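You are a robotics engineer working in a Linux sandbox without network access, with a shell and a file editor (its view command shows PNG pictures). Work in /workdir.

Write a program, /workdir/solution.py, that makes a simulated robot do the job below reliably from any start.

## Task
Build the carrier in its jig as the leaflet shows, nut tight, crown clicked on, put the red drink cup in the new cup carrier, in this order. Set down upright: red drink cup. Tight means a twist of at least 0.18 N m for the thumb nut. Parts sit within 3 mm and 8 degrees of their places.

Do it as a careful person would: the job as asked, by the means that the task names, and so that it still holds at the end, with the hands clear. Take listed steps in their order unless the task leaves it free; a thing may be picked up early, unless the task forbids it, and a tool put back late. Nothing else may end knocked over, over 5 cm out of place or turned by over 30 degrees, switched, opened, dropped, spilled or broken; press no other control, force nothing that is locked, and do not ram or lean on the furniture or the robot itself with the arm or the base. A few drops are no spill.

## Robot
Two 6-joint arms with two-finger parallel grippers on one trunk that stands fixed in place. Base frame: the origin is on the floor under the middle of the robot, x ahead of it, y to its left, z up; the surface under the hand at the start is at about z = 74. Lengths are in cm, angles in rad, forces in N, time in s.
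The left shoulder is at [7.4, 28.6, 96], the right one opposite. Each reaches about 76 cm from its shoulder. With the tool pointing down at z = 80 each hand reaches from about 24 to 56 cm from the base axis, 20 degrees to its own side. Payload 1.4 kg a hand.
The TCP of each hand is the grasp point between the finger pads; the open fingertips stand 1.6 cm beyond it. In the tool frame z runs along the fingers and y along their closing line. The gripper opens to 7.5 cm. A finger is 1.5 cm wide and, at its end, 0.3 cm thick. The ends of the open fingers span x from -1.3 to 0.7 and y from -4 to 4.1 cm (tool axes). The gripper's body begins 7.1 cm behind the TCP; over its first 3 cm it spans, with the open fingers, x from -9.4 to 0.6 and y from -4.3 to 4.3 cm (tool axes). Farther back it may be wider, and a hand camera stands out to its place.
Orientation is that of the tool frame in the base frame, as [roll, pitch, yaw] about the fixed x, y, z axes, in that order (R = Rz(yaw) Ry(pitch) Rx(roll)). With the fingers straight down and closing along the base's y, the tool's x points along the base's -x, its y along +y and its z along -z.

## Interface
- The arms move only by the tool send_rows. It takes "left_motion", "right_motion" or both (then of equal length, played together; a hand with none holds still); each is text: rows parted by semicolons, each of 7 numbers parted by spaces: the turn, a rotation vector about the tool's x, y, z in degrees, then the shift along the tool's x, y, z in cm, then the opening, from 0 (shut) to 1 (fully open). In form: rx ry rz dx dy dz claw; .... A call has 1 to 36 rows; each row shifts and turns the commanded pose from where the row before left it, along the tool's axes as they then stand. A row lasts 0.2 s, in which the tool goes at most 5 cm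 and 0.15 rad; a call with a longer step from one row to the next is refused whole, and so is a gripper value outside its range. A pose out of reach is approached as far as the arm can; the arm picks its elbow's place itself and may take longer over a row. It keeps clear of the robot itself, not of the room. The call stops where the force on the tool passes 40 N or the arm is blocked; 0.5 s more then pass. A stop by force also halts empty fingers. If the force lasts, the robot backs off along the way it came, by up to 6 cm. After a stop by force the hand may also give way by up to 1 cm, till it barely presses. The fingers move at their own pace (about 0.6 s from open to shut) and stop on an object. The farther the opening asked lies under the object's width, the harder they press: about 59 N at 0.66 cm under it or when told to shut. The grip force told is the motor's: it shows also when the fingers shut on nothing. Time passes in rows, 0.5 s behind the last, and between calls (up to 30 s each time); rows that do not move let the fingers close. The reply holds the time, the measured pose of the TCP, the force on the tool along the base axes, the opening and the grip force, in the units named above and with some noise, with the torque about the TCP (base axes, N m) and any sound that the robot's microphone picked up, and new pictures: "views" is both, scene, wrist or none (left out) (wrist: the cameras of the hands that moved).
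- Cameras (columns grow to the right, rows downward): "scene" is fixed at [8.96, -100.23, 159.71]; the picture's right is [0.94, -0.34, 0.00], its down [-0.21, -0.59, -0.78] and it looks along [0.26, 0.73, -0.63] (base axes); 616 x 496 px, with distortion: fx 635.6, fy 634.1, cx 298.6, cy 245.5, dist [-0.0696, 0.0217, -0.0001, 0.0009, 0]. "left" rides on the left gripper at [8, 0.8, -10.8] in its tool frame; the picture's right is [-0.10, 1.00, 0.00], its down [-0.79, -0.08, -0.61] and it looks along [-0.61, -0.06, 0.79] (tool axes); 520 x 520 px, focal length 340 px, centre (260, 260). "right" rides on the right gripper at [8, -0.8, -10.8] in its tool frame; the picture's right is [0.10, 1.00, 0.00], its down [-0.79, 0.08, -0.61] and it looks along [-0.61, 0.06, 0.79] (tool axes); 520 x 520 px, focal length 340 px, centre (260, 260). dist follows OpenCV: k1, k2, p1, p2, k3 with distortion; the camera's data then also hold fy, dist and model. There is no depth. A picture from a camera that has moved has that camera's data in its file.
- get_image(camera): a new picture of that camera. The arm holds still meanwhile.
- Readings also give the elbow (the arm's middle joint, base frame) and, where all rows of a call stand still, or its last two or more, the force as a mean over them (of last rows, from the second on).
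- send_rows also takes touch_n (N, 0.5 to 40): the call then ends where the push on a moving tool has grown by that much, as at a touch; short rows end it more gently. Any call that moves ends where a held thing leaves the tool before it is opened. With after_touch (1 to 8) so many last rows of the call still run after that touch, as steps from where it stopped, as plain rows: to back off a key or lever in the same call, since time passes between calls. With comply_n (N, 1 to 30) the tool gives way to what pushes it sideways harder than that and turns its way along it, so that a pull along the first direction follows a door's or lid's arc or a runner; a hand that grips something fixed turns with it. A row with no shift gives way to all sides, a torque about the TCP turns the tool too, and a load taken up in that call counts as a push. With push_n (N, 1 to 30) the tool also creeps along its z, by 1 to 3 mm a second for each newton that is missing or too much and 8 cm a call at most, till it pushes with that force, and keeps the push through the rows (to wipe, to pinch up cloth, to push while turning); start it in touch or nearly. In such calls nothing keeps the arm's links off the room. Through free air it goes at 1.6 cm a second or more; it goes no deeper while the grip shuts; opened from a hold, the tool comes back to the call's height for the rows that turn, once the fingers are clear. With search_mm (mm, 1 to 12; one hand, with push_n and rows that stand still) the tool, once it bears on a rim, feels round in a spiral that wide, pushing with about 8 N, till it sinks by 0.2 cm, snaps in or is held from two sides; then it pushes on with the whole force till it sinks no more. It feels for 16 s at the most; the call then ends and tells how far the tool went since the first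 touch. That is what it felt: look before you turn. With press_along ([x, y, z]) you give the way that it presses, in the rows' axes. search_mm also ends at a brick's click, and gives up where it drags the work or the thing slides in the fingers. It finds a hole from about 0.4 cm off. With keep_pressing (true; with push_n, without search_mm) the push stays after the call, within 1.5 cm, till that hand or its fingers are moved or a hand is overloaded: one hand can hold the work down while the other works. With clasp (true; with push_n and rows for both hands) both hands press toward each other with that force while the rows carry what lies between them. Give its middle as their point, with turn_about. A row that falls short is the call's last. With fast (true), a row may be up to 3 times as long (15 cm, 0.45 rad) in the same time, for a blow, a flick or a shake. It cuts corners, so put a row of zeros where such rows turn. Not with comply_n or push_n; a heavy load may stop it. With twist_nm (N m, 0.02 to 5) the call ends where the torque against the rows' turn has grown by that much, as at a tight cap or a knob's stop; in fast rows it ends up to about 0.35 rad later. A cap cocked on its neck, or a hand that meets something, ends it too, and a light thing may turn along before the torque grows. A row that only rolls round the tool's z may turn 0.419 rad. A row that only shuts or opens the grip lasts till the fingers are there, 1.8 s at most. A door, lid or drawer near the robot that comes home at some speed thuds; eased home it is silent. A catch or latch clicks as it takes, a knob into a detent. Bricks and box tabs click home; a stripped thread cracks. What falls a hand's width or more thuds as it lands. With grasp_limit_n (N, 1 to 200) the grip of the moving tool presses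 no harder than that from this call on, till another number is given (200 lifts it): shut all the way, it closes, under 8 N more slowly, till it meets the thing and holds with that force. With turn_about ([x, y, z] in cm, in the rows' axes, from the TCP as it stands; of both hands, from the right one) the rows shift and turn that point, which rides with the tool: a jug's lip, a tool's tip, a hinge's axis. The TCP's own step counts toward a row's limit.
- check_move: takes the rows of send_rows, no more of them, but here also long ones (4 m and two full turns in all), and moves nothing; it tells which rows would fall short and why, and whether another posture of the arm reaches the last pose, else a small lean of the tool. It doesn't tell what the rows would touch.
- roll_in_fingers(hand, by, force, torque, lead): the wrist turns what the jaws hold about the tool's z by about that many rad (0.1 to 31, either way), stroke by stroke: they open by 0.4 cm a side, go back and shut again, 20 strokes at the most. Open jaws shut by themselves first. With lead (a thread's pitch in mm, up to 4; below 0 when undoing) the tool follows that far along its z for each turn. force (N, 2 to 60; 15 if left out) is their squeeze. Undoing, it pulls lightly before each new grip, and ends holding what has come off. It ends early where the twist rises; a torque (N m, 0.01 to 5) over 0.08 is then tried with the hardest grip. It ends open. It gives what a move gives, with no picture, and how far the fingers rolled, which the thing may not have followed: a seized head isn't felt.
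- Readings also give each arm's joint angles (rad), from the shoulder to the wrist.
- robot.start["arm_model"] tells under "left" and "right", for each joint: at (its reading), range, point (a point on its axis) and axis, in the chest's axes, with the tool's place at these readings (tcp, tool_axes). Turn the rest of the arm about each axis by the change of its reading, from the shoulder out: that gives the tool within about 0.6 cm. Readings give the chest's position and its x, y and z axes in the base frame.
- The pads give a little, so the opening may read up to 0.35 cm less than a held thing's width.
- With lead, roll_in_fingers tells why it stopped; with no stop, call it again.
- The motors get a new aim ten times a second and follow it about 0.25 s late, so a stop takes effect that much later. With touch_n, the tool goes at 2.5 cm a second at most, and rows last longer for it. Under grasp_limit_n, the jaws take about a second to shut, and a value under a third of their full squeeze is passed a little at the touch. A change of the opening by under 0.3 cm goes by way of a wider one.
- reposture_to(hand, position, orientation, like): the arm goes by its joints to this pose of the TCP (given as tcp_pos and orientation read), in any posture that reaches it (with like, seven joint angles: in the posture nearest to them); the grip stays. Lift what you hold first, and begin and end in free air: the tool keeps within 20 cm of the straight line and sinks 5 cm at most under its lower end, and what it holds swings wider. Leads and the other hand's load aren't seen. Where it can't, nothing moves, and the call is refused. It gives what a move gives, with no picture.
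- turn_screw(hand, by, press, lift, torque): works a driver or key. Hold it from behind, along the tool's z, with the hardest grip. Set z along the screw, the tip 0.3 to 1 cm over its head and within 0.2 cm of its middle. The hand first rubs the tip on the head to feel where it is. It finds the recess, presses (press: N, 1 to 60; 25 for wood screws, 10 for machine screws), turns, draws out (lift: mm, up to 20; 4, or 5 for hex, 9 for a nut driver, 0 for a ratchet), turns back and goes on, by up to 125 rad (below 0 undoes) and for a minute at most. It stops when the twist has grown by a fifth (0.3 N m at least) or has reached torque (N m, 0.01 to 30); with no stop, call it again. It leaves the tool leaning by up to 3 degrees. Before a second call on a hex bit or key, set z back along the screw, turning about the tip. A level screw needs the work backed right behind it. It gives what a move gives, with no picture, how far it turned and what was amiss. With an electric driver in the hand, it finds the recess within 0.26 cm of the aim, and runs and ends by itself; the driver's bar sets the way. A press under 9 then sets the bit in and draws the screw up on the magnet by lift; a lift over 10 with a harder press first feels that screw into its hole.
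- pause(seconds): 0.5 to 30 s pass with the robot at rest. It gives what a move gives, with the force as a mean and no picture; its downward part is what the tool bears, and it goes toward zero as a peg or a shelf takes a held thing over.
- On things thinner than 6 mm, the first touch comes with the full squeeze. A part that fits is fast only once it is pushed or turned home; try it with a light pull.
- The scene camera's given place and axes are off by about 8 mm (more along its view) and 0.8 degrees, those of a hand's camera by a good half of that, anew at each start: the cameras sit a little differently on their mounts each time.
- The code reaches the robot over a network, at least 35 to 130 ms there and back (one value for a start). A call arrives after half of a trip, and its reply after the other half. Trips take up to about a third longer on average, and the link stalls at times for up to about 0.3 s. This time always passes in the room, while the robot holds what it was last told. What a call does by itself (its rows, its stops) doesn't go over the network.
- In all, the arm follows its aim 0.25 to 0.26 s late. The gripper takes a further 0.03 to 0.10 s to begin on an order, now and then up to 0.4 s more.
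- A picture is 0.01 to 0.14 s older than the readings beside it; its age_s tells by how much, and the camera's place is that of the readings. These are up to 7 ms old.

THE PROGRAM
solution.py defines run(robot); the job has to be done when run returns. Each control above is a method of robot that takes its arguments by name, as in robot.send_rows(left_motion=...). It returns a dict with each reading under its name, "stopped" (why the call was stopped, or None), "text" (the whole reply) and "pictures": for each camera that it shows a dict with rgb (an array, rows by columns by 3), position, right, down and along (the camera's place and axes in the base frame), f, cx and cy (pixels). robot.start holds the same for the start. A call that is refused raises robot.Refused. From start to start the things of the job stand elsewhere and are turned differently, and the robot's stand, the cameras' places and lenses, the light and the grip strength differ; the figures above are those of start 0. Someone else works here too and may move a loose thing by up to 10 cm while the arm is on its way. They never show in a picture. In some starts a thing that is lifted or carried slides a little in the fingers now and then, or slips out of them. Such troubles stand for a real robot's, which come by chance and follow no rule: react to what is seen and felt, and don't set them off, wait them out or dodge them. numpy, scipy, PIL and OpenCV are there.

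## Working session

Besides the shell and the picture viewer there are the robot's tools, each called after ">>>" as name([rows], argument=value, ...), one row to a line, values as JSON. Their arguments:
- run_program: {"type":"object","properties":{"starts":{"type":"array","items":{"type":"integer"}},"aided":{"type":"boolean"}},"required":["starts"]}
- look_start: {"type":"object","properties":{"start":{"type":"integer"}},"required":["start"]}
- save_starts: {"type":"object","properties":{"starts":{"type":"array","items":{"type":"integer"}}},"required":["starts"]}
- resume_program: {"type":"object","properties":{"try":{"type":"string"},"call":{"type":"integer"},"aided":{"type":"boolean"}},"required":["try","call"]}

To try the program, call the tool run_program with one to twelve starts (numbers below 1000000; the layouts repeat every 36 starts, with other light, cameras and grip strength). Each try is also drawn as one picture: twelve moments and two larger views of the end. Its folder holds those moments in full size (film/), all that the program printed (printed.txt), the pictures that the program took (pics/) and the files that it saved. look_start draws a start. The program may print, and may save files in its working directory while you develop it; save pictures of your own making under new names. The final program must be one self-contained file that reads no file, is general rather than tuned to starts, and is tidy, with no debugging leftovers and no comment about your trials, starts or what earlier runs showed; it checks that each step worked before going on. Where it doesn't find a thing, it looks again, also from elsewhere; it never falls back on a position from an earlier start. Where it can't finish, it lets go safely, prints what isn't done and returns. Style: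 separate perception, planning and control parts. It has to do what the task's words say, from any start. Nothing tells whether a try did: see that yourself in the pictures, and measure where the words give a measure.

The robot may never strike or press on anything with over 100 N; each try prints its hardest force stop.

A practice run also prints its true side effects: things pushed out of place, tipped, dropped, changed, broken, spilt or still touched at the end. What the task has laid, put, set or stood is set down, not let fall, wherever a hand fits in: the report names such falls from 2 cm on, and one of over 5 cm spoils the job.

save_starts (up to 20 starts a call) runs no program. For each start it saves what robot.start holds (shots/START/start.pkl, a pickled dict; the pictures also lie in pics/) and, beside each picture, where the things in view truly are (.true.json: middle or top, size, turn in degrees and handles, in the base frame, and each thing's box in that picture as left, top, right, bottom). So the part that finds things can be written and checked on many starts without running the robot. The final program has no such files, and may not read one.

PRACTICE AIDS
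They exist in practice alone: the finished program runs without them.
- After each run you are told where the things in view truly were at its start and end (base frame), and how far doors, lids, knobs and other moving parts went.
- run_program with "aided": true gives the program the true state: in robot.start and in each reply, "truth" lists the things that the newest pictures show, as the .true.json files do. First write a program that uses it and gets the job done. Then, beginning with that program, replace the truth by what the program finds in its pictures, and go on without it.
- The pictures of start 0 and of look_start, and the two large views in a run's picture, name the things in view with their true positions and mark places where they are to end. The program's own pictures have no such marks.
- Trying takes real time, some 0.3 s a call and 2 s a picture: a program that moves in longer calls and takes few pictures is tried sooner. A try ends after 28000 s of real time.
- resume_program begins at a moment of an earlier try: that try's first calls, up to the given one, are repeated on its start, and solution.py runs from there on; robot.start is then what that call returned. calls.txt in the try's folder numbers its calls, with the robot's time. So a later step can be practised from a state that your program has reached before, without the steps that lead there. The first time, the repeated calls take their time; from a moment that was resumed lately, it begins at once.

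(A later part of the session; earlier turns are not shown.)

```bash
cd /workdir && wc -l src/*.py && cat src/50_plan.py
```

```text
   201 src/10_geometry.py
   247 src/20_parts.py
   250 src/30_vision.py
   188 src/40_estimate.py
   387 src/45_sight.py
   352 src/50_plan.py
   232 src/60_arm.py
   481 src/70_job.py
  2338 total


# ======================================================================================
# Planning: grips, free paths and places to look from
# ======================================================================================

TIP = np.array([0.05, 0.0, 1.7])


@dataclass
class Grip:
    """tool is the tool's pose in the part's frame; the widths are the part's and the fingers' beside it."""
    tool: np.ndarray
    width: float
    approach: float
    release: float
    cost: float = 0.0


def make_grip(point, yaw, pitch, roll, *widths, cost=0.0):
    """The fingertips meet at point; roll leans the closing line."""
    turn = rot(yaw * DEG * Z) @ rot(roll * DEG * X) @ pointing(0, pitch * DEG)
    point = rot(yaw * DEG * Z) @ point
    return Grip(pose(point - turn @ TIP, turn), *widths, cost + (pitch / 22) ** 2 + (pitch < 0) * 0.3)


def grips(kind, pitches=range(-27, 39, 5)):
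    """All the ways to hold a part. Round parts get one heading here, as any other is alike."""
    pitches, sides = (-45, -49) if kind == "cup" else pitches, (-1, 1)
    table = {
        "sole": [((0, 0, 0.7), yaw, 0, *((1.55, 3.6, 2.6) if yaw % 180 else (2.15, 4.2, 3.2))) for yaw in (0, 90, -90)],
        "ballast": [((0, 0, 0.05), yaw, 0, 5.2, 7.0, 6.2) for yaw in (90, -90)],
        "magnet": [((0, 0, 1.0), 0, 0, 1.6, 3.4, 2.0)],
        "shell": [((0, 5.16 * side, 2.65), 0, 0, 0.4, 2.0, 1.4) for side in sides],
        "washer": [((0, 0, -0.3), 0, 0, 3.2, 5.0, 4.0)],
        "nut": [((0, 0, 0.35), 0, 0, 2.6, 4.4, 3.4)],
        "crown": [((0, 3.6 * side, 2.75), 0, -19 * side, 0.9, 2.6, 2.0) for side in sides],
        "cup": [((-1.0, 0, 3.0), 0, 0, 6.5, FULL_OPENING, FULL_OPENING)],
    }
    return [make_grip(np.array(point), yaw, pitch, roll, *widths)
            for point, yaw, roll, *widths in table[kind] for pitch in pitches]


def slant(tools):
    """The level way that a hand draws back for each cm it rises. One that reaches in under a rim goes along its fingers."""
    return (tools[..., :3, 2] / tools[..., 2, 2:3] - Z) * ramp(tools[..., 2, :1], 0.58, 0.66)


def gripper_points(hand, width):
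    """Points on the fingers, the gripper's body and the camera, in tool axes."""
    points = []
    for z in (1.7, 1.2, 0.7, 0.2, -0.4, -1.0, -1.8, -2.7, -3.8, -5.0):
        back = np.interp(z, (-5, -2.7, 0.25, 1.7), (-6.3, -4.4, -1.96, -0.57))
        thick = np.interp(z, (-5, -1, 1.7), (2.4, 0.78, 0.32))
        for x in np.linspace(back, 0.5, 3 + int(-back / 1.2)):
            points += [(x, side * (width / 2 + y), z) for side in (-1, 1) for y in (0, thick)]
    points += itertools.product((-9.4, -6, -3, 0.6), (-4.6, -1.5, 1.5, 4.6), (-7.1, -10))
    return np.vstack([points, camera_mount(hand)[:3, 3] + list(itertools.product((-2, 2), repeat=3))])


@dataclass
class Move:
    """One way to carry a part: who holds it how, and how its frame is spun about its axis at both ends."""
    hand: str
    grip: Grip
    lift_spin: float
    set_spin: float
    cost: float


class Planner:
    RISE = 6.0
    LEANS = np.array([43, 36, 25, 0, -20, -29, -35]) * DEG
    YAWS = np.arange(-180, 180, 20) * DEG

    def __init__(self, estimate):
        self.estimate, self.margin = estimate, 0.3

    def clearance(self, points, ignore=(), table=True):
        """How far these points (base frame) stay from the table and all resting things."""
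        points = points.reshape(-1, 3)
        least = points[:, 2].min() - TABLE if table else 9.0
        for shape, place in [(t.shape, t.pose) for t in self.estimate.known() if not t.holder and t not in ignore]:
            near = points[(points[:, 2] < place[2, 3] + shape.height + 4.5)
                          & (np.hypot(*(points[:, :2] - place[:2, 3]).T) < 1.45 * shape.radius + 4)]
            if len(near):
                local = apply(inverse(place), near)
                least = min(least, *(-solid.depth(local).max() for solid in shape.solids))
        return least

    def room(self, hand, joints):
        """The angle left to the joints' limits or, at 10 cm a radian, to the robot's body."""
        kinematics = self.estimate.kinematics[hand]
        return np.minimum(kinematics.room(joints), np.nan_to_num(kinematics.body_gap(kinematics.forward(joints)) - self.margin) / 10)

    def strain(self, hand, tools):
        """How awkward tool poses are for an arm; infinite where it cannot take them."""
        joints = self.estimate.readings(hand, tools)
        room = self.room(hand, joints)
        stretch = np.maximum(1.0 - joints[..., 2], 0)
        eyes = (tools @ camera_mount(hand))[..., :3, 3]
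        blind = behind_deck(eyes, (tools @ pose(TIP))[..., :3, 3] - eyes, 1.0)
        cost = 5 * stretch ** 2 + 0.25 * joints[..., 5] ** 2 + 2 * (joints[..., 4] - np.pi / 2) ** 2 + blind
        return np.where(room > 0.05, cost + 0.05 / (abs(room) + 0.02), np.inf)

    def easiest(self, hand, tools, thing, width, need, extra=0.0):
        """Of a stack of tool poses, the cost and the index of the easiest one to come down on; thing is no obstacle."""
        costs = self.strain(hand, tools) + extra
        ways = Z + slant(tools)
        costs += 0.15 * sum(self.strain(hand, shifted(tools, self.RISE * way)) for way in (0.5 * Z, ways))
        points, best = gripper_points(hand, width), (np.inf, 0)
        for i in np.argsort(costs):
            if costs[i] >= best[0]:
                break
            swept = apply(tools[i], points) + np.array([0, 0.8, 2])[:, None, None] * ways[i]
            room = self.clearance(swept[swept[..., 2] > swept[0, :, 2].min() + 0.3], [thing])
            if room > need:
                best = min(best, (costs[i] + 6 * max(0.5 - room, 0), i))
        return best

    def spins(self, thing, lifting):
        """The turns about its axis that leave a thing as it is. The washer's ledge leaves room on two sides only."""
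        board = self.estimate["crown board"]
        board = board.last if board.pose is None else board.pose
        if thing.name == "washer" and lifting and board is not None and thing.pose[2, 3] > TABLE + 0.9 and gap(thing.pose, board) < 13:
            return heading(board) - heading(thing.pose) + np.array([0, -12, 12, -24, 24, 180, 168, 192]) * DEG
        return np.arange(0, 2 * np.pi - 1e-6, thing.shape.period or 10 * DEG)

    def moves(self, thing, start, goal):
        """The ways to carry a thing from start to goal in one grip, best first.

        To keep the cup level on its way, the wrist stays rolled to one side."""
        found, lifts, sets = [], self.spins(thing, True), self.spins(thing, False)
        starts, goals = (np.array([spun(place, spin) for spin in spins]) for place, spins in ((start, lifts), (goal, sets)))
        for hand, grip, side in itertools.product(HANDS, grips(thing.kind), (1, -1) if thing.name == "cup" else (0,)):
            ends = starts @ grip.tool, goals @ grip.tool
            barred = [np.where(side * self.estimate.readings(hand, tools)[:, 5] < 0, np.inf, 0) for tools in ends]
            cost, first = self.easiest(hand, ends[0], thing if lean(start) < 15 * DEG else None, grip.approach, 0.1, barred[0])
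            if cost < np.inf:
                more, last = self.easiest(hand, ends[1], thing, grip.release, 0.0, barred[1])
                if more < np.inf:
                    found.append(Move(hand, grip, lifts[first], sets[last], 0.5 * cost + more + grip.cost))
        return sorted(found, key=lambda move: move.cost)

    def any_grip(self, thing):
        """The easiest way to take up a thing that leans or is hemmed in, however it is then held. None if there is none."""
        spins, found = self.spins(thing, True), []
        starts = np.array([spun(thing.pose, spin) for spin in spins])
        for hand, grip in itertools.product(HANDS, grips(thing.kind, range(-47, 64, 5))):
            cost, first = self.easiest(hand, starts @ grip.tool, None, grip.approach, 0.0)
            if cost < np.inf:
                found.append(Move(hand, grip, spins[first], 0.0, cost + grip.cost))
        return min(found, key=lambda move: move.cost, default=None)

    def free_spots(self, thing, near, count):
        """Some points of the bare table, between its edge and the leaflet; the roomiest and nearest first."""
        spots, chosen, reach, middle = [], [], thing.shape.radius + 1.0, self.estimate["jig"].pose[0, 3]
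        patch = disc(reach, 0.8) + 0.6 * Z
        for x, y in itertools.product(np.arange(max(25, middle - APRON + 6), middle + 3, 2.0), np.arange(-44, 45, 2.0)):
            room = self.clearance(patch + (x, y, TABLE), [thing], table=False)
            if room > 0.5:
                spots.append((np.hypot(x - near[0], y - near[1]) + 4 * max(3 - room, 0), x, y))
        for _, x, y in sorted(spots):
            if len(chosen) < count and all(np.hypot(x - other[0], y - other[1]) > 5 for other in chosen):
                chosen.append(np.array([x, y, TABLE]))
        return chosen

    def relay(self, thing, goal):
        """A move to a place on the table from which another grip or hand takes the thing to its goal."""
        options = []
        for spot in self.free_spots(thing, (36, goal[1, 3] / 2 + thing.pose[1, 3] / 4), 10):
            for turn in (heading(thing.pose), heading(goal))[:2 if thing.shape.period else 1]:
                place = pose(spot, rot(turn * Z))
                first = len(options) < 3 and gap(place, thing.pose) > 3 and self.moves(thing, thing.pose, place)
                second = first and self.moves(thing, place, goal)
                if second:
                    costs = first[0].cost, second[0].cost
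                    options.append((max(costs), sum(costs), first[0], place))
        return min(options, key=lambda option: option[0])[1:] if options else (np.inf, None, None)

    def landings(self, thing, held, axes, spots):
        """Tool poses that put a held thing on the table: at each spot, with the given axes turned to each heading."""
        points = apply(pose(turn=axes) @ held, thing.shape.points)
        foot = np.r_[points.mean(0)[:2], points[:, 2].min()]
        return np.array([pose(spot, rot(yaw * Z)) @ pose(-foot, axes) for spot in spots for yaw in self.YAWS])

    def aside(self, thing):
        """A tool pose that sets a held thing down on the table, as level as can be; None if there is none."""
        tool, place = self.estimate.tool(thing.holder), self.estimate.place(thing)
        spots = self.free_spots(thing, place[:2, 3], 8)
        for share in (1, 0.5, 0) if spots else ():
            axes = rot(share * np.cross(place[:3, 2], Z)) @ tool[:3, :3]
            tools = self.landings(thing, thing.pose, axes, spots)
            far = 0.1 * np.linalg.norm(tools[:, :2, 3] - tool[:2, 3], axis=1) + (1 - tools[:, :3, 1] @ tool[:3, 1])
            cost, best = self.easiest(thing.holder, tools, thing, 2 * thing.shape.radius * (thing.shape.radius < 4.5) + 2, 0.0, far)
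            if cost < np.inf:
                return tools[best]
        return None

    def leaning(self, thing, place, pitch, endwise=False):
        """Tool poses that take a toppled part across its waist, or end to end, with the hand leaning by pitch."""
        waist = apply(place, (thing.shape.height / 2 if endwise else thing.shape.waist) * Z)
        foot = apply(place, thing.shape.points)[:, 2].min()
        along, tools = np.arctan2(place[1, 2], place[0, 2]) + endwise * np.pi / 2, []
        for yaw in (along, along + np.pi) if abs(place[2, 2]) < 0.96 else self.YAWS:
            axes = pointing(yaw, pitch)
            tip = waist + 0.55 * axes[:, 2]
            tip[2] = max(tip[2], foot + 0.08 + 0.55 * abs(np.sin(pitch)))
            tools.append(pose(tip - axes @ TIP, axes))
        return np.array(tools)

    def toppled_grips(self, thing):
        """The grips that fit round a toppled part: (cost, hand, grip)."""
        for hand, pitch, endwise in itertools.product(HANDS, self.LEANS, (False, True)[:1 + (abs(thing.pose[2, 2]) < 0.3)]):
            tools = self.leaning(thing, thing.pose, pitch, endwise)
            width = thing.shape.height if endwise else 2 * thing.shape.radius
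            for group in tools[:, None] if len(tools) == 2 else [tools]:
                for spare in (1.6, 0.8):
                    cost, best = self.easiest(hand, group, thing, width + spare, 0.06 * spare)
                    if cost < np.inf:
                        grip = Grip(inverse(thing.pose) @ group[best], width, width + spare, width + 1.6)
                        yield cost + 3 * (1.6 - spare), hand, grip
                        break

    def tumble(self, thing):
        """A move that turns a toppled part toward upright by leaning the hand, and the tool's pose to let go at.

        One such move turns it by a quarter at most: from upside down onto its side, or from there upright.
        Where that cannot be, it brings the part to a roomier place."""
        options = []
        for (cost, hand, grip), last in itertools.product(self.toppled_grips(thing), self.LEANS):
            tilt = lean(pose(turn=pointing(0, last)) @ inverse(grip.tool)) / DEG
            tilt = min(tilt, 180 - tilt) if thing.shape.reversible else tilt
            left = tilt / 6 if tilt < 25 else 12 + abs(tilt - 90) / 6 if 70 < tilt < 108 else 30 if tilt > 170 else np.inf
            options.append((0.3 * cost + left, hand, grip, last, 70 < tilt < 108))
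        spots, best = self.free_spots(thing, (thing.pose[:2, 3] + (34, 0)) / 2, 8), (np.inf, None, None)
        for cost, hand, grip, last, lying in sorted(options, key=lambda option: option[0]):
            if cost >= best[0] or not spots:
                break
            held = inverse(grip.tool)
            tools = self.landings(thing, held, pointing(0, last), spots)
            more, index = self.easiest(hand, tools, thing, grip.release, 0.1, self.raising(thing, tools @ held) if lying else 0.0)
            if cost + 0.3 * more < best[0]:
                best = cost + 0.3 * more, Move(hand, grip, 0, 0, cost), tools[index]
        return best[1:]

    def raising(self, thing, places):
        """How awkward it would be to begin standing a part up that lies at each of these places."""
        tools = np.array([[self.leaning(thing, place, pitch)[side] for place in places] for pitch, side in ((36 * DEG, 1), (-35 * DEG, 0))])
        return np.min([self.strain(hand, stack) for hand in HANDS for stack in tools], axis=0)

    def stroke(self, place, height, busy):
        """A move that turns the fingertips clockwise about the vertical over a place, if as easy with the busy hand."""
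        found = []
        for hand, pitch, half in itertools.product(HANDS, range(0, 31, 2), (50 * DEG, 35 * DEG)):
            grip = make_grip(height * Z, 0, pitch, 0, 2.6, 4.2, 4.2)
            outward = np.arctan2(*(place[:3, 3] - self.estimate.kinematics[hand].base)[1::-1])
            tools = np.array([pose(place[:3, 3] + rise * Z, rot((outward + share * half) * Z)) @ grip.tool
                              for rise in (0, 3) for share in (-1, 0, 1)])
            cost = self.strain(hand, tools).mean() + (pitch / 10) ** 2 - half + 0.4 * (hand != busy)
            found.append(Move(hand, grip, outward + half, outward - half, cost))
        return min(found, key=lambda move: move.cost)

    def view(self, hand, point, distance, pitches=range(0, 36, 5), headings=(0, -20, 20, -45, 45)):
        """A tool pose whose camera has the point in the free part of its picture; None if there is none."""
        base = self.estimate.kinematics[hand].base
        outward, options = np.arctan2(*(point - base)[1::-1]), []
        for pitch, turn, far in itertools.product(pitches, headings, (1, 1.15, 1.35)):
            axes = pointing(outward + turn * DEG, pitch * DEG)
            eye = point - far * distance * axes @ [-np.sin(15 * DEG), 0, np.cos(15 * DEG)]
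            tool = pose(eye - axes @ camera_mount(hand)[:3, 3], axes)
            options.append((0.4 * self.strain(hand, tool) + (pitch / 20) ** 2 + (turn / 45) ** 2 + 5 * (far - 1), tool))
        for cost, tool in sorted(options, key=lambda option: option[0]):
            if cost < np.inf and self.clearance(apply(tool, gripper_points(hand, FULL_OPENING))) > 2.5:
                return tool
        return None

    def line(self, hand, start, goal, step=1.0):
        """Joint readings along the straight way between two tool poses."""
        twist = twist_between(start, goal)
        count = int(max(np.linalg.norm(twist[3:]), 25 * np.linalg.norm(twist[:3])) / step) + 1
        return self.estimate.readings(hand, np.array([nudged(start, twist * (i + 1) / count) for i in range(count)]))

    def across(self, hand, first, last, load):
        """Joint readings from one tool pose to another: by the joints, but with no dip and no tipping of the load."""
        estimate = self.estimate
        ends = estimate.readings(hand, np.array([first, last]))
        shares = np.linspace(0, 1, int(np.ptp(ends, axis=0).max() / 0.025) + 2)[:, None]
        plain = ends[0] + shares * (ends[1] - ends[0])
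        tools = estimate.tool(hand, plain)
        if load:
            axes = unit((first @ load.pose)[:3, 2] * (1 - shares) + (last @ load.pose)[:3, 2] * shares)
            for tool, axis in zip(tools, axes):
                tool[:3, :3] = rot(np.cross((tool @ load.pose)[:3, 2], axis)) @ tool[:3, :3]
        tools[:, 2, 3] = np.maximum(tools[:, 2, 3], first[2, 3] + shares[:, 0] * (last[2, 3] - first[2, 3]))
        level = estimate.readings(hand, tools)
        for share in (1, 0.5, 0):
            joints = plain + share * np.nan_to_num(level - plain)
            if (self.room(hand, joints) > -0.02).all() and abs(np.diff(joints, axis=0)).max() < 0.12:
                return joints
        return None

    def route(self, hand, goal, width):
        """Joint readings along a free way to a tool pose: up, across and down. None if there is none.

        The arm sags on its way and things may have been moved, so all but short hops go high over everything."""
        estimate = self.estimate
        start, body, load = estimate.tool(hand), gripper_points(hand, width), estimate.load(hand)
        if load:
            body = np.vstack([body, apply(load.pose, load.shape.points)])
        if self.room(hand, estimate.readings(hand, goal)) < -0.02:
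            return None
        floors = [apply(end, body)[:, 2].min() for end in (start, goal)]
        cramped = min(1.5, *(0.8 * self.clearance(apply(end, body)) for end in (start, goal)))
        cup, best = load is not None and load.name == "cup", (-np.inf, None)
        if gap(start, goal) < 6:
            wanted, levels = cramped, (0, 3.5, 5, 6.5, 8, 10, 12, 15)
        else:
            wanted, levels = 2.5 + 1.5 * cup, (8 if load else 10, 10, 12, 15, 6.5, 5, 0)
        for level in levels:
            ends = [self.raised(hand, end, TABLE + level - floor) for end, floor in zip((start, goal), floors)]
            across = self.across(hand, *ends, load)
            if across is None:
                continue
            tools = estimate.tool(hand, across)
            if cup and max(map(lean, tools @ load.pose)) > 16 * DEG:
                continue
            room = self.clearance(apply(tools[::2], body))
            path = np.vstack([self.line(hand, start, ends[0]), across, self.line(hand, ends[1], goal)])
            if np.isfinite(path).all() and room > best[0] + 0.05:
                best = room, path
            if best[0] >= wanted - 1e-3:
                break
        log("   route", round(best[0], 1), wanted, level)  #D
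        return best[1] if best[0] > min(0.3, cramped) - 1e-3 else None

    def drawn_back(self, hand, tool, rise):
        """The tool drawn off what it has let go, by up to rise."""
        for share in (1, 0.7, 0.4):
            back = shifted(tool, share * rise * (Z + slant(tool)))
            if self.room(hand, self.estimate.readings(hand, back)) > 0.02:
                return back
        return self.raised(hand, tool, rise)

    def raised(self, hand, tool, rise):
        """The tool lifted by up to rise, drawn in or out where the arm needs that."""
        inward = unit((self.estimate.kinematics[hand].base - tool[:3, 3]) * [1, 1, 0])
        for share, draw in itertools.product((1, 0.7, 0.4), (0, 0.4, 0.8, -0.4, -0.8)):
            higher = shifted(tool, share * max(rise, 0) * (Z + draw * inward))
            if self.room(hand, self.estimate.readings(hand, higher)) > 0.02:
                return higher
        return tool
```

```bash
cd /workdir && cat src/70_job.py | head -420
```

```text
# ======================================================================================
# The job
# ======================================================================================

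# The twist (N m) by which the nut is made tight, over what its free run takes.
TWIST = 0.35

# Points of the table to look at, for the left arm: x, y, the tool's heading and pitch, and the opening.
SURVEY = ((44, 8, -20, 14, 7.5), (28, 6, -25, 4, 4.5), (27, 32, 0, 4, 7.5), (44, 33, 5, 14, 6.0),
          (60, 36, 8, 25, 7.5), (59, 12, -15, 25, 7.5), (36, 44, 20, 8, 7.5), (53, 46, 20, 22, 7.5))

# Looks for a lost thing: the camera's distance, how far beside the thing's last place it aims, and the tool's headings.
SEARCH = ((30, (0, 0), (0, -20, 20)), (28, (-9, 0), (0, -20, 20)), (28, (2, 8), (-45, -20)), (28, (2, -8), (45, 20)),
          (28, (8, 0), (0, -20, 20)), (23, (0, 0), (-45, 45)))


class Job:
    def __init__(self, robot):
        self.estimate = Estimate(robot.start)
        self.sight, self.planner = Sight(self.estimate), Planner(self.estimate)
        self.arms = {hand: Arm(robot, self.estimate, self.planner, hand) for hand in HANDS}
        self.parked = {hand: False for hand in HANDS}
        self.done, self.mishaps, self.upsets, self.surveys = [], 0, 0, 0

    # ---- looking

    def use(self, hand):
        """The arm, with any other one out of its way."""
        for other, side in zip(HANDS, (1, -1)):
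            if other != hand and not self.parked[other]:
                self.arms[other].travel(pose((24, 44 * side, 100), pointing(0.6 * side, 0.1)), speed=4.0)
                self.parked[other] = True
        if hand:
            self.parked[hand] = False
            return self.arms[hand]

    def loose(self, thing):
        """Whether a thing lies about, so that it may be moved unseen."""
        fixed = thing.built or thing.holder or (thing.name == "jig" and self.estimate["sole"].built)
        return thing.pose is not None and not fixed

    def look(self, arm, empty=False, review=None):
        """Take a picture, follow what is known and look for the rest. Tells which things were at their places."""
        picture = arm.picture()
        seen = self.sight.read(picture, empty)
        if review and review.shape.waist:
            self.sight.review(picture, review)
        for thing, there in seen.items():
            if there is False and self.loose(thing) and thing.misses >= thing.sightings:
                log("lost", thing.name)  #D
                self.estimate.forget(thing)
        for thing in self.estimate.things.values():
            if thing.pose is None or (self.loose(thing) and thing.misses > 1):
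                seen[thing] = self.sight.find(picture, thing) or seen.get(thing, False)
        debug_look(self, picture, seen)  #D
        return seen

    def survey(self, things):
        """Look over the table until these things are known, each time from a little elsewhere."""
        for hand, side in zip(HANDS, (1, -1)):
            for count, (x, y, yaw, pitch, opening) in enumerate(SURVEY):
                missing = [thing for thing in things if thing.pose is None]
                mine = [thing for thing in missing if len(things) == 1 or
                        (thing.name in ("cup", "crown", "nut", "washer", "crown board")) == (hand == "right")]
                if not mine and (count >= 4 or len(things) == 1):
                    break
                turn, distance = (0, 18, -18)[self.surveys % 3], (39, 31)[self.surveys % 2]
                arm, axes = self.use(hand), pointing((side * yaw + turn) * DEG, pitch * DEG)
                eye = np.array([x, side * y, TABLE + 1]) - distance * axes @ [-np.sin(13 * DEG), 0, np.cos(13 * DEG)]
                arm.opening = opening
                with contextlib.suppress(Trouble):
                    arm.travel(pose(eye - axes @ camera_mount(hand)[:3, 3], axes), speed=4.0)
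                self.look(arm, empty=True)
        self.surveys += 1

    def inspect(self, point, distance, headings=(0, -20, 20, -45, 45)):
        """Look at a point with the hand on its side, or else the other."""
        hands = sorted(HANDS, key=lambda hand: np.linalg.norm(point - self.arms[hand].kinematics.base) + 8 * self.parked[hand])
        for hand in hands:
            view = self.planner.view(hand, point, distance, headings=headings)
            if view is not None:
                arm = self.use(hand)
                arm.opening = FULL_OPENING
                arm.travel(view, speed=4.0)
                return self.look(arm, empty=True)
        return {}

    def locate(self, thing):
        """Make sure that a thing is known: look around where it was, after each mishap from elsewhere, then all over."""
        if self.loose(thing) and thing.misses > 1:
            self.estimate.forget(thing)
        first = max(self.mishaps - 1, 0) % len(SEARCH)
        for distance, shift, headings in SEARCH[first:] + SEARCH[:first]:
            if thing.pose is None and thing.last is not None:
                self.inspect(np.r_[thing.last[:2, 3] + shift, TABLE + 2], distance, headings)
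        if thing.pose is None:
            self.survey([thing])
        if thing.pose is None:
            raise Trouble(f"the {thing.name} is nowhere to be seen")

    def verify(self, thing):
        """Have a close look at a thing, from other sides too if need be; forget it if it does not show."""
        for headings in ((0, -20, 20), (-45, -20), (45, 20)):
            if thing.pose is None or self.inspect(thing.pose[:3, 3], 21 + thing.shape.height, headings).get(thing):
                return
        if thing.pose is not None:
            self.estimate.forget(thing)

    def watch(self, arm, thing):
        """Look at a held thing, which may have slid in the fingers."""
        for slack in (0.1, 1.0, 2.5, 5.0):
            if arm.width < 0.2:
                break
            self.estimate.loosen(thing, slack * np.r_[np.array([3, 4, 3]) * DEG * thing.shape.swivel, 0.15, 0.04, 0.25])
            if self.look(arm).get(thing) is not False:
                return
        raise Trouble(f"the {thing.name} has slipped")

    # ---- where parts belong

    def seat(self, thing):
        seat = SEATS[thing.name]
        if self.estimate[seat.base].pose is None:
            raise Trouble(f"the {seat.base} is not where it was")
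        return self.estimate[seat.base].pose @ pose(seat.offset)

    def offset(self, thing):
        """From the thing's seat to the thing."""
        return self.estimate.place(thing)[:3, 3] - self.seat(thing)[:3, 3]

    def seated(self, thing):
        if thing.pose is None:
            return False
        seat, shape, miss = SEATS[thing.name], thing.shape, inverse(self.seat(thing)) @ thing.pose
        turn = abs(wrap(heading(miss), shape.period)) if shape.period else 0
        log("  seated?", thing.name, miss[:3, 3] * 10, lean(miss) / DEG, turn / DEG)  #D
        return (np.hypot(*miss[:2, 3]) < seat.play + 0.2 and turn < 7 * DEG and lean(miss) < 12 * DEG
                and -0.5 < miss[2, 3] + shape.radius * lean(miss) < seat.home)

    def tie(self, thing):
        """Take in that a thing sits on its seat."""
        seat, parts = SEATS[thing.name], [0, 1, 3, 4, 5]
        spread = np.array([0.3 * DEG, 0.3 * DEG, 0, 0.6 * seat.play, 0.6 * seat.play, 0.02])
        change = np.r_[np.cross(thing.pose[:3, 2], self.seat(thing)[:3, 2]), -self.offset(thing)]
        self.estimate.impose(self.estimate.relative_rows(thing, self.estimate[seat.base])[parts], change[parts], spread[parts])

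    # ---- picking up and setting down

    def pick(self, thing, move):
        arm, grip, estimate = self.use(move.hand), move.grip, self.estimate
        planned = thing.pose

        def goal(rise):
            tool = spun(thing.pose, move.lift_spin) @ grip.tool
            return shifted(tool, rise * Z + min(rise, over) * slant(tool))

        def confirm(empty=False, review=None):
            there = self.look(arm, empty, review).get(thing)
            if there is False and thing.pose is not None:
                there = self.look(arm).get(thing)
            if there is False and thing.pose is not None:
                estimate.forget(thing)
            if thing.pose is None or gap(thing.pose, planned) > 1.5 or thing.pose[:3, 2] @ planned[:3, 2] < 0.95 or \
                    abs(thing.pose[2, 3] - planned[2, 3]) > 1.0 or thing.sightings < 2:
                raise Trouble(f"the {thing.name} is not as it was")
            return there

        over = apply(thing.pose, thing.shape.points)[:, 2].max() - apply(spun(thing.pose, move.lift_spin) @ grip.tool, TIP)[2]
        arm.opening = max(grip.approach, 4.5)
        arm.travel(self.planner.raised(arm.hand, goal(over), 6))
        confirm(empty=True, review=thing)
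        arm.opening = grip.approach
        arm.slide(goal(over + 3), speed=1.5)
        shown = confirm(review=thing)
        arm.slide(goal(over + 1.1))
        if not (confirm() or shown):
            estimate.forget(thing)
            raise Trouble(f"the {thing.name} does not show under the hand")
        arm.creep(goal(over + 0.2), TIP, 0.2)
        arm.slide(goal(-0.1), speed=0.5, learn=False)
        if arm.miss(goal(0), TIP)[2] > 1.2:
            estimate.forget(thing)
            raise Trouble(f"the fingers do not get down to the {thing.name}")
        for _ in range(2):
            if arm.miss(goal(0), TIP)[2] > 0.12:
                arm.push(2)
        confirm()
        log("before grip", arm.miss(goal(0), TIP) * 10, arm.force)  #D
        estimate.hand_over(thing, arm.hand)
        arm.grasp(thing)
        for each in self.arms.values():
            each.snaps = 0
        log("gripped", arm.width, arm.force)  #D
        if abs(arm.width - grip.width) > min(0.4, 0.55 * grip.width):
            estimate.forget(thing)
            raise Trouble(f"the fingers missed the {thing.name}")
        estimate.loosen(thing, np.r_[np.array([2, 1, 2]) * DEG * thing.shape.swivel, 0.06, 0.25, 0.04])
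        touch = apply(spun(np.eye(4), move.lift_spin) @ grip.tool, TIP)
        rows = np.zeros((1, len(estimate.covariance)))
        rows[0, thing.slots] = np.r_[np.cross(thing.pose[:3, :3] @ touch, Y), Y]
        estimate.impose(rows, -apply(thing.pose, touch)[1:2], [0.04 if grip.width > 1 else 0.1], wary=False)
        self.look(arm)
        arm.slide(shifted(arm.tool, 2.5 * Z), speed=0.8)
        self.watch(arm, thing)

    def holding(self, thing, move, place, rise):
        """The tool's pose at which the held thing is level and by rise over a place."""
        turn = heading(spun(place, move.set_spin) @ move.grip.tool @ thing.pose)
        if thing.shape.period:
            turn -= wrap(turn - heading(place), thing.shape.period)
        return pose(place[:3, 3] + rise * Z, rot(turn * Z)) @ inverse(thing.pose)

    def insert(self, thing, move):
        """Bring a held part over its seat, lower it until it goes in, and let go."""
        arm, seat, estimate = self.arms[move.hand], SEATS[thing.name], self.estimate

        def goal(rise, aside=0.0):
            return shifted(self.holding(thing, move, self.seat(thing), rise), aside)

        def press(rise, aside=0.0):
            arm.slide(goal(rise, aside), speed=0.4, learn=False)
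            estimate.jostle(0.08, 0.4 * DEG)
            self.watch(arm, thing)
            log("pressed", self.offset(thing) * 10, arm.force)  #D
            return self.offset(thing)[2]

        arm.travel(self.planner.raised(arm.hand, goal(seat.clear + 1.0), 2.5), speed=1.5 if thing.name == "cup" else 2.5)
        self.watch(arm, thing)
        arm.slide(goal(seat.clear + 1.0))
        self.watch(arm, thing)
        debug_mark(self, "over " + thing.name, move)  #D
        for attempt in range(14):
            inward = unit((arm.kinematics.base - self.seat(thing)[:3, 3]) * [1, 1, 0])
            aside = (0.3 * seat.play + 0.04) * np.sqrt(attempt % 7) * rot(2.4 * (attempt - 1) * Z) @ inward
            if attempt or seat.clear > seat.entry:
                arm.slide(goal(seat.entry + 1.1, aside), speed=0.7)
                self.watch(arm, thing)
            fingers = apply(goal(max(seat.rest, 0) + 0.4), gripper_points(arm.hand, arm.width))
            if self.planner.clearance(fingers) < -0.3:
                raise Trouble(f"the {thing.name} sits badly in the fingers")
            arm.creep(goal(seat.entry + 0.25, aside), thing.pose[:3, 3], min(0.5 * seat.play + 0.06, 0.16))
            log("hover", self.offset(thing) * 10, arm.force)  #D
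            if press(max(seat.entry - 0.9, seat.rest), aside) < seat.caught:
                break
        else:
            raise Trouble(f"the {thing.name} does not go in")
        if seat.entry - 0.9 > seat.rest:
            press(seat.rest)
        thing.built = True
        estimate.jostle(0.06, 0.3 * DEG)
        if not self.release(arm, thing, move.grip.release):
            self.verify(thing)

    def release(self, arm, thing, opening, falls=False):
        """Let go and rise over the thing. True if it is then seen at its place."""
        self.estimate.hand_over(thing, None)
        self.estimate.loosen(thing, [1.5 * DEG] * 3 + [0.08, 0.08, 0.4])
        arm.grip(opening)
        over = apply(thing.pose, thing.shape.points)[:, 2].max() - apply(arm.tool, TIP)[2]
        arm.slide(shifted(arm.tool, (over + 1.5) * (Z + slant(arm.tool))), speed=0.8)
        arm.opening = FULL_OPENING
        arm.slide(self.planner.raised(arm.hand, arm.tool, 6 if falls else 2), speed=0.8)
        if falls:
            self.estimate.forget(thing)
        return self.look(arm).get(thing)

    def set_down(self, thing, tool, falls=False, doubt=0.0):
        """Put a held thing on the table, with the tool at this pose.

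        falls: it will settle otherwise than it is held. doubt: how much lower it may hang than is known."""
        arm = self.arms[thing.holder]
        arm.travel(shifted(tool, (2.0 + doubt) * Z), speed=1.5 if thing.name == "cup" else 2.5)
        with contextlib.suppress(Trouble):
            self.watch(arm, thing)
        foot = apply(tool @ thing.pose, thing.shape.points)[:, 2].min()
        if not arm.touch_down(shifted(tool, (TABLE + doubt - foot) * Z)):
            raise Trouble(f"nothing bears the {thing.name}")
        self.release(arm, thing, arm.width + 1.4, falls)

    def recover(self):
        """After a mishap: set down what a hand still holds, and lift the hands clear."""
        self.upsets += 1
        for arm in self.arms.values():
            thing = self.estimate.load(arm.hand)
            if thing:
                arm.grasp(thing)
            if thing and arm.width > 0.2:
                arm.slide(self.planner.raised(arm.hand, arm.tool, 3), speed=0.8)
                with contextlib.suppress(Trouble):
                    self.watch(arm, thing)
                tool = self.planner.aside(thing)
                if tool is not None and self.upsets < 4:
                    self.set_down(thing, tool, falls=True, doubt=0.3 * thing.shape.height)
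                    continue
                if not arm.touch_down(arm.tool):
                    raise Trouble(f"nothing bears the {thing.name}")
            if thing:
                self.estimate.forget(thing)
            if not self.parked[arm.hand]:
                arm.grip(min(arm.width + 1.2, FULL_OPENING))
                arm.slide(self.planner.drawn_back(arm.hand, arm.tool, 6.5))
        self.upsets = 0

    # ---- the steps

    def mount(self, thing):
        """One go at bringing a part to its seat or nearer to that. True once it is seen to sit there."""
        self.locate(self.estimate["jig"])
        self.locate(thing)
        if not thing.built and self.seated(thing):
            self.verify(thing)
        if thing.pose is not None and not self.seated(thing):
            thing.built = False
            self.carry(thing)
        thing.built = self.seated(thing)
        if thing.built and thing.name not in ("nut", "crown"):
            self.tie(thing)
        return thing.built

    def carry(self, thing):
        """Take a part to its seat; one that has toppled or is badly placed for that, first to another place on the table."""
        if thing.shape.waist and lean(thing.pose) > 25 * DEG:
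            move, tool = self.planner.tumble(thing)
            if move is None:
                self.estimate.forget(thing)
                raise Trouble(f"no grip stands the {thing.name} up")
            log("flip", move.hand, lean(thing.pose) / DEG, lean(tool @ inverse(move.grip.tool)) / DEG, tool[:3, 3])  #D
            self.pick(thing, move)
            return self.set_down(thing, tool, falls=True)
        goal = shifted(self.seat(thing), max(SEATS[thing.name].rest, 0) * Z)
        moves = self.planner.moves(thing, thing.pose, goal)
        direct = moves[min(self.mishaps // 2, len(moves) - 1)] if moves else None
        if direct is None or direct.cost > 6:
            cost, move, place = self.planner.relay(thing, goal)
            if move and (direct is None or cost < direct.cost):
                log("relay", move.hand, place[:3, 3], cost, direct and direct.cost)  #D
                self.pick(thing, move)
                return self.set_down(thing, self.holding(thing, move, place, 0))
        if direct is None:
            move = self.planner.any_grip(thing)
            if move is None:
                self.estimate.forget(thing)
                raise Trouble(f"no grip takes the {thing.name}")
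            log("relay any", move.hand, move.cost)  #D
            self.pick(thing, move)
            return self.recover()
        log("move", thing.name, direct.hand, direct.cost, np.arccos(-direct.grip.tool[2, 2]) / DEG)  #D
        self.pick(thing, direct)
        self.insert(thing, direct)

    def busy(self):
        return next((hand for hand in HANDS if not self.parked[hand]), None)

    def tighten(self, nut):
        """Run the nut down stroke by stroke; turn slowly near its seat, until the twist has grown by TWIST.

        The hand bears down to keep the sole in the jig. Work that has climbed out even so is shoved or turned back."""
        debug_mark(self, "tighten")  #D
        move = self.planner.stroke(self.seat(nut), 0.4, self.busy())
        arm, estimate, first, last = self.use(move.hand), self.estimate, move.lift_spin, move.set_spin
        log("stroke", move.hand, move.cost, np.arccos(-move.grip.tool[2, 2]) / DEG, (move.lift_spin - move.set_spin) / DEG)  #D
        winder, twist, returns, sole = Winder(arm, nut, move), 0.0, 0, estimate["sole"]

        def come_to(goal, shove=0.0):
            arm.slide(goal, speed=0.4 if shove else 3.5, learn=not shove)
            estimate.loosen(nut, [0.3 * DEG] * 3 + [0.03, 0.03, 0.05])
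            estimate.jostle(0.1 + shove, 0.3 * DEG, 1.2 * DEG)
            self.look(arm)
            log("stroke", self.offset(nut) * 10, lean(estimate["shell"].pose) / DEG, self.offset(sole) * 10)  #D
            if nut.misses > 3:
                estimate.forget(nut)
                raise Trouble("the nut is not on the stud")
            return self.offset(nut)[2]

        arm.opening = move.grip.approach
        arm.travel(winder.goal(first, 2.5))
        self.look(arm)
        for _ in range(64):
            height, tight = come_to(winder.goal(first)), twist >= TWIST
            tilted, astray = lean(estimate["shell"].pose) > 1.2 * DEG, self.offset(sole) * [1, 1, 0]
            if tight and (not tilted or returns > 3):
                self.tie(sole)
                return come_to(shifted(arm.tool, 3.5 * Z)) < 0.3 and not nut.misses
            if tight:
                come_to(winder.goal(last))
            near = height < 0.2 or (height < 0.35 and twist > 0.12)
            winder.take(last if tight else first, 200 if tight or near else 20)
            if np.linalg.norm(astray) > (0.2 if tilted else 0.4):
                come_to(shifted(arm.tool, -astray), np.linalg.norm(astray))
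            if tight:
                winder.wind(last, first, 4, 0.7 * TWIST)
                twist, returns = 0.0, returns + 1
            elif near:
                twist = winder.wind(first, last, 10, TWIST)
            else:
                twist = min(winder.run(first, last, 10), 0.9 * TWIST)
                if twist > 0.15 and height > 0.35:
                    winder.turn(last, first, 4)
            arm.grip(move.grip.release)
        raise Trouble("the nut does not get tight")

    def click(self, crown):
        """Press the crown home with the shut fingertips on the floor of its pocket. True if it has snapped in."""
        debug_mark(self, "click")  #D
        move = self.planner.stroke(self.seat(crown), 2.6, self.busy())
        arm, spin = self.use(move.hand), (move.lift_spin + move.set_spin) / 2

        def goal(rise):
            return pose(crown.pose[:3, 3] + rise * Z, rot(spin * Z)) @ move.grip.tool

        def snapped():
            return any(each.snaps for each in self.arms.values())

        arm.opening = 0
        arm.travel(goal(2.5))
        self.look(arm)
        arm.slide(goal(-0.3), speed=0.6, learn=False)
        aim = arm.aim
```

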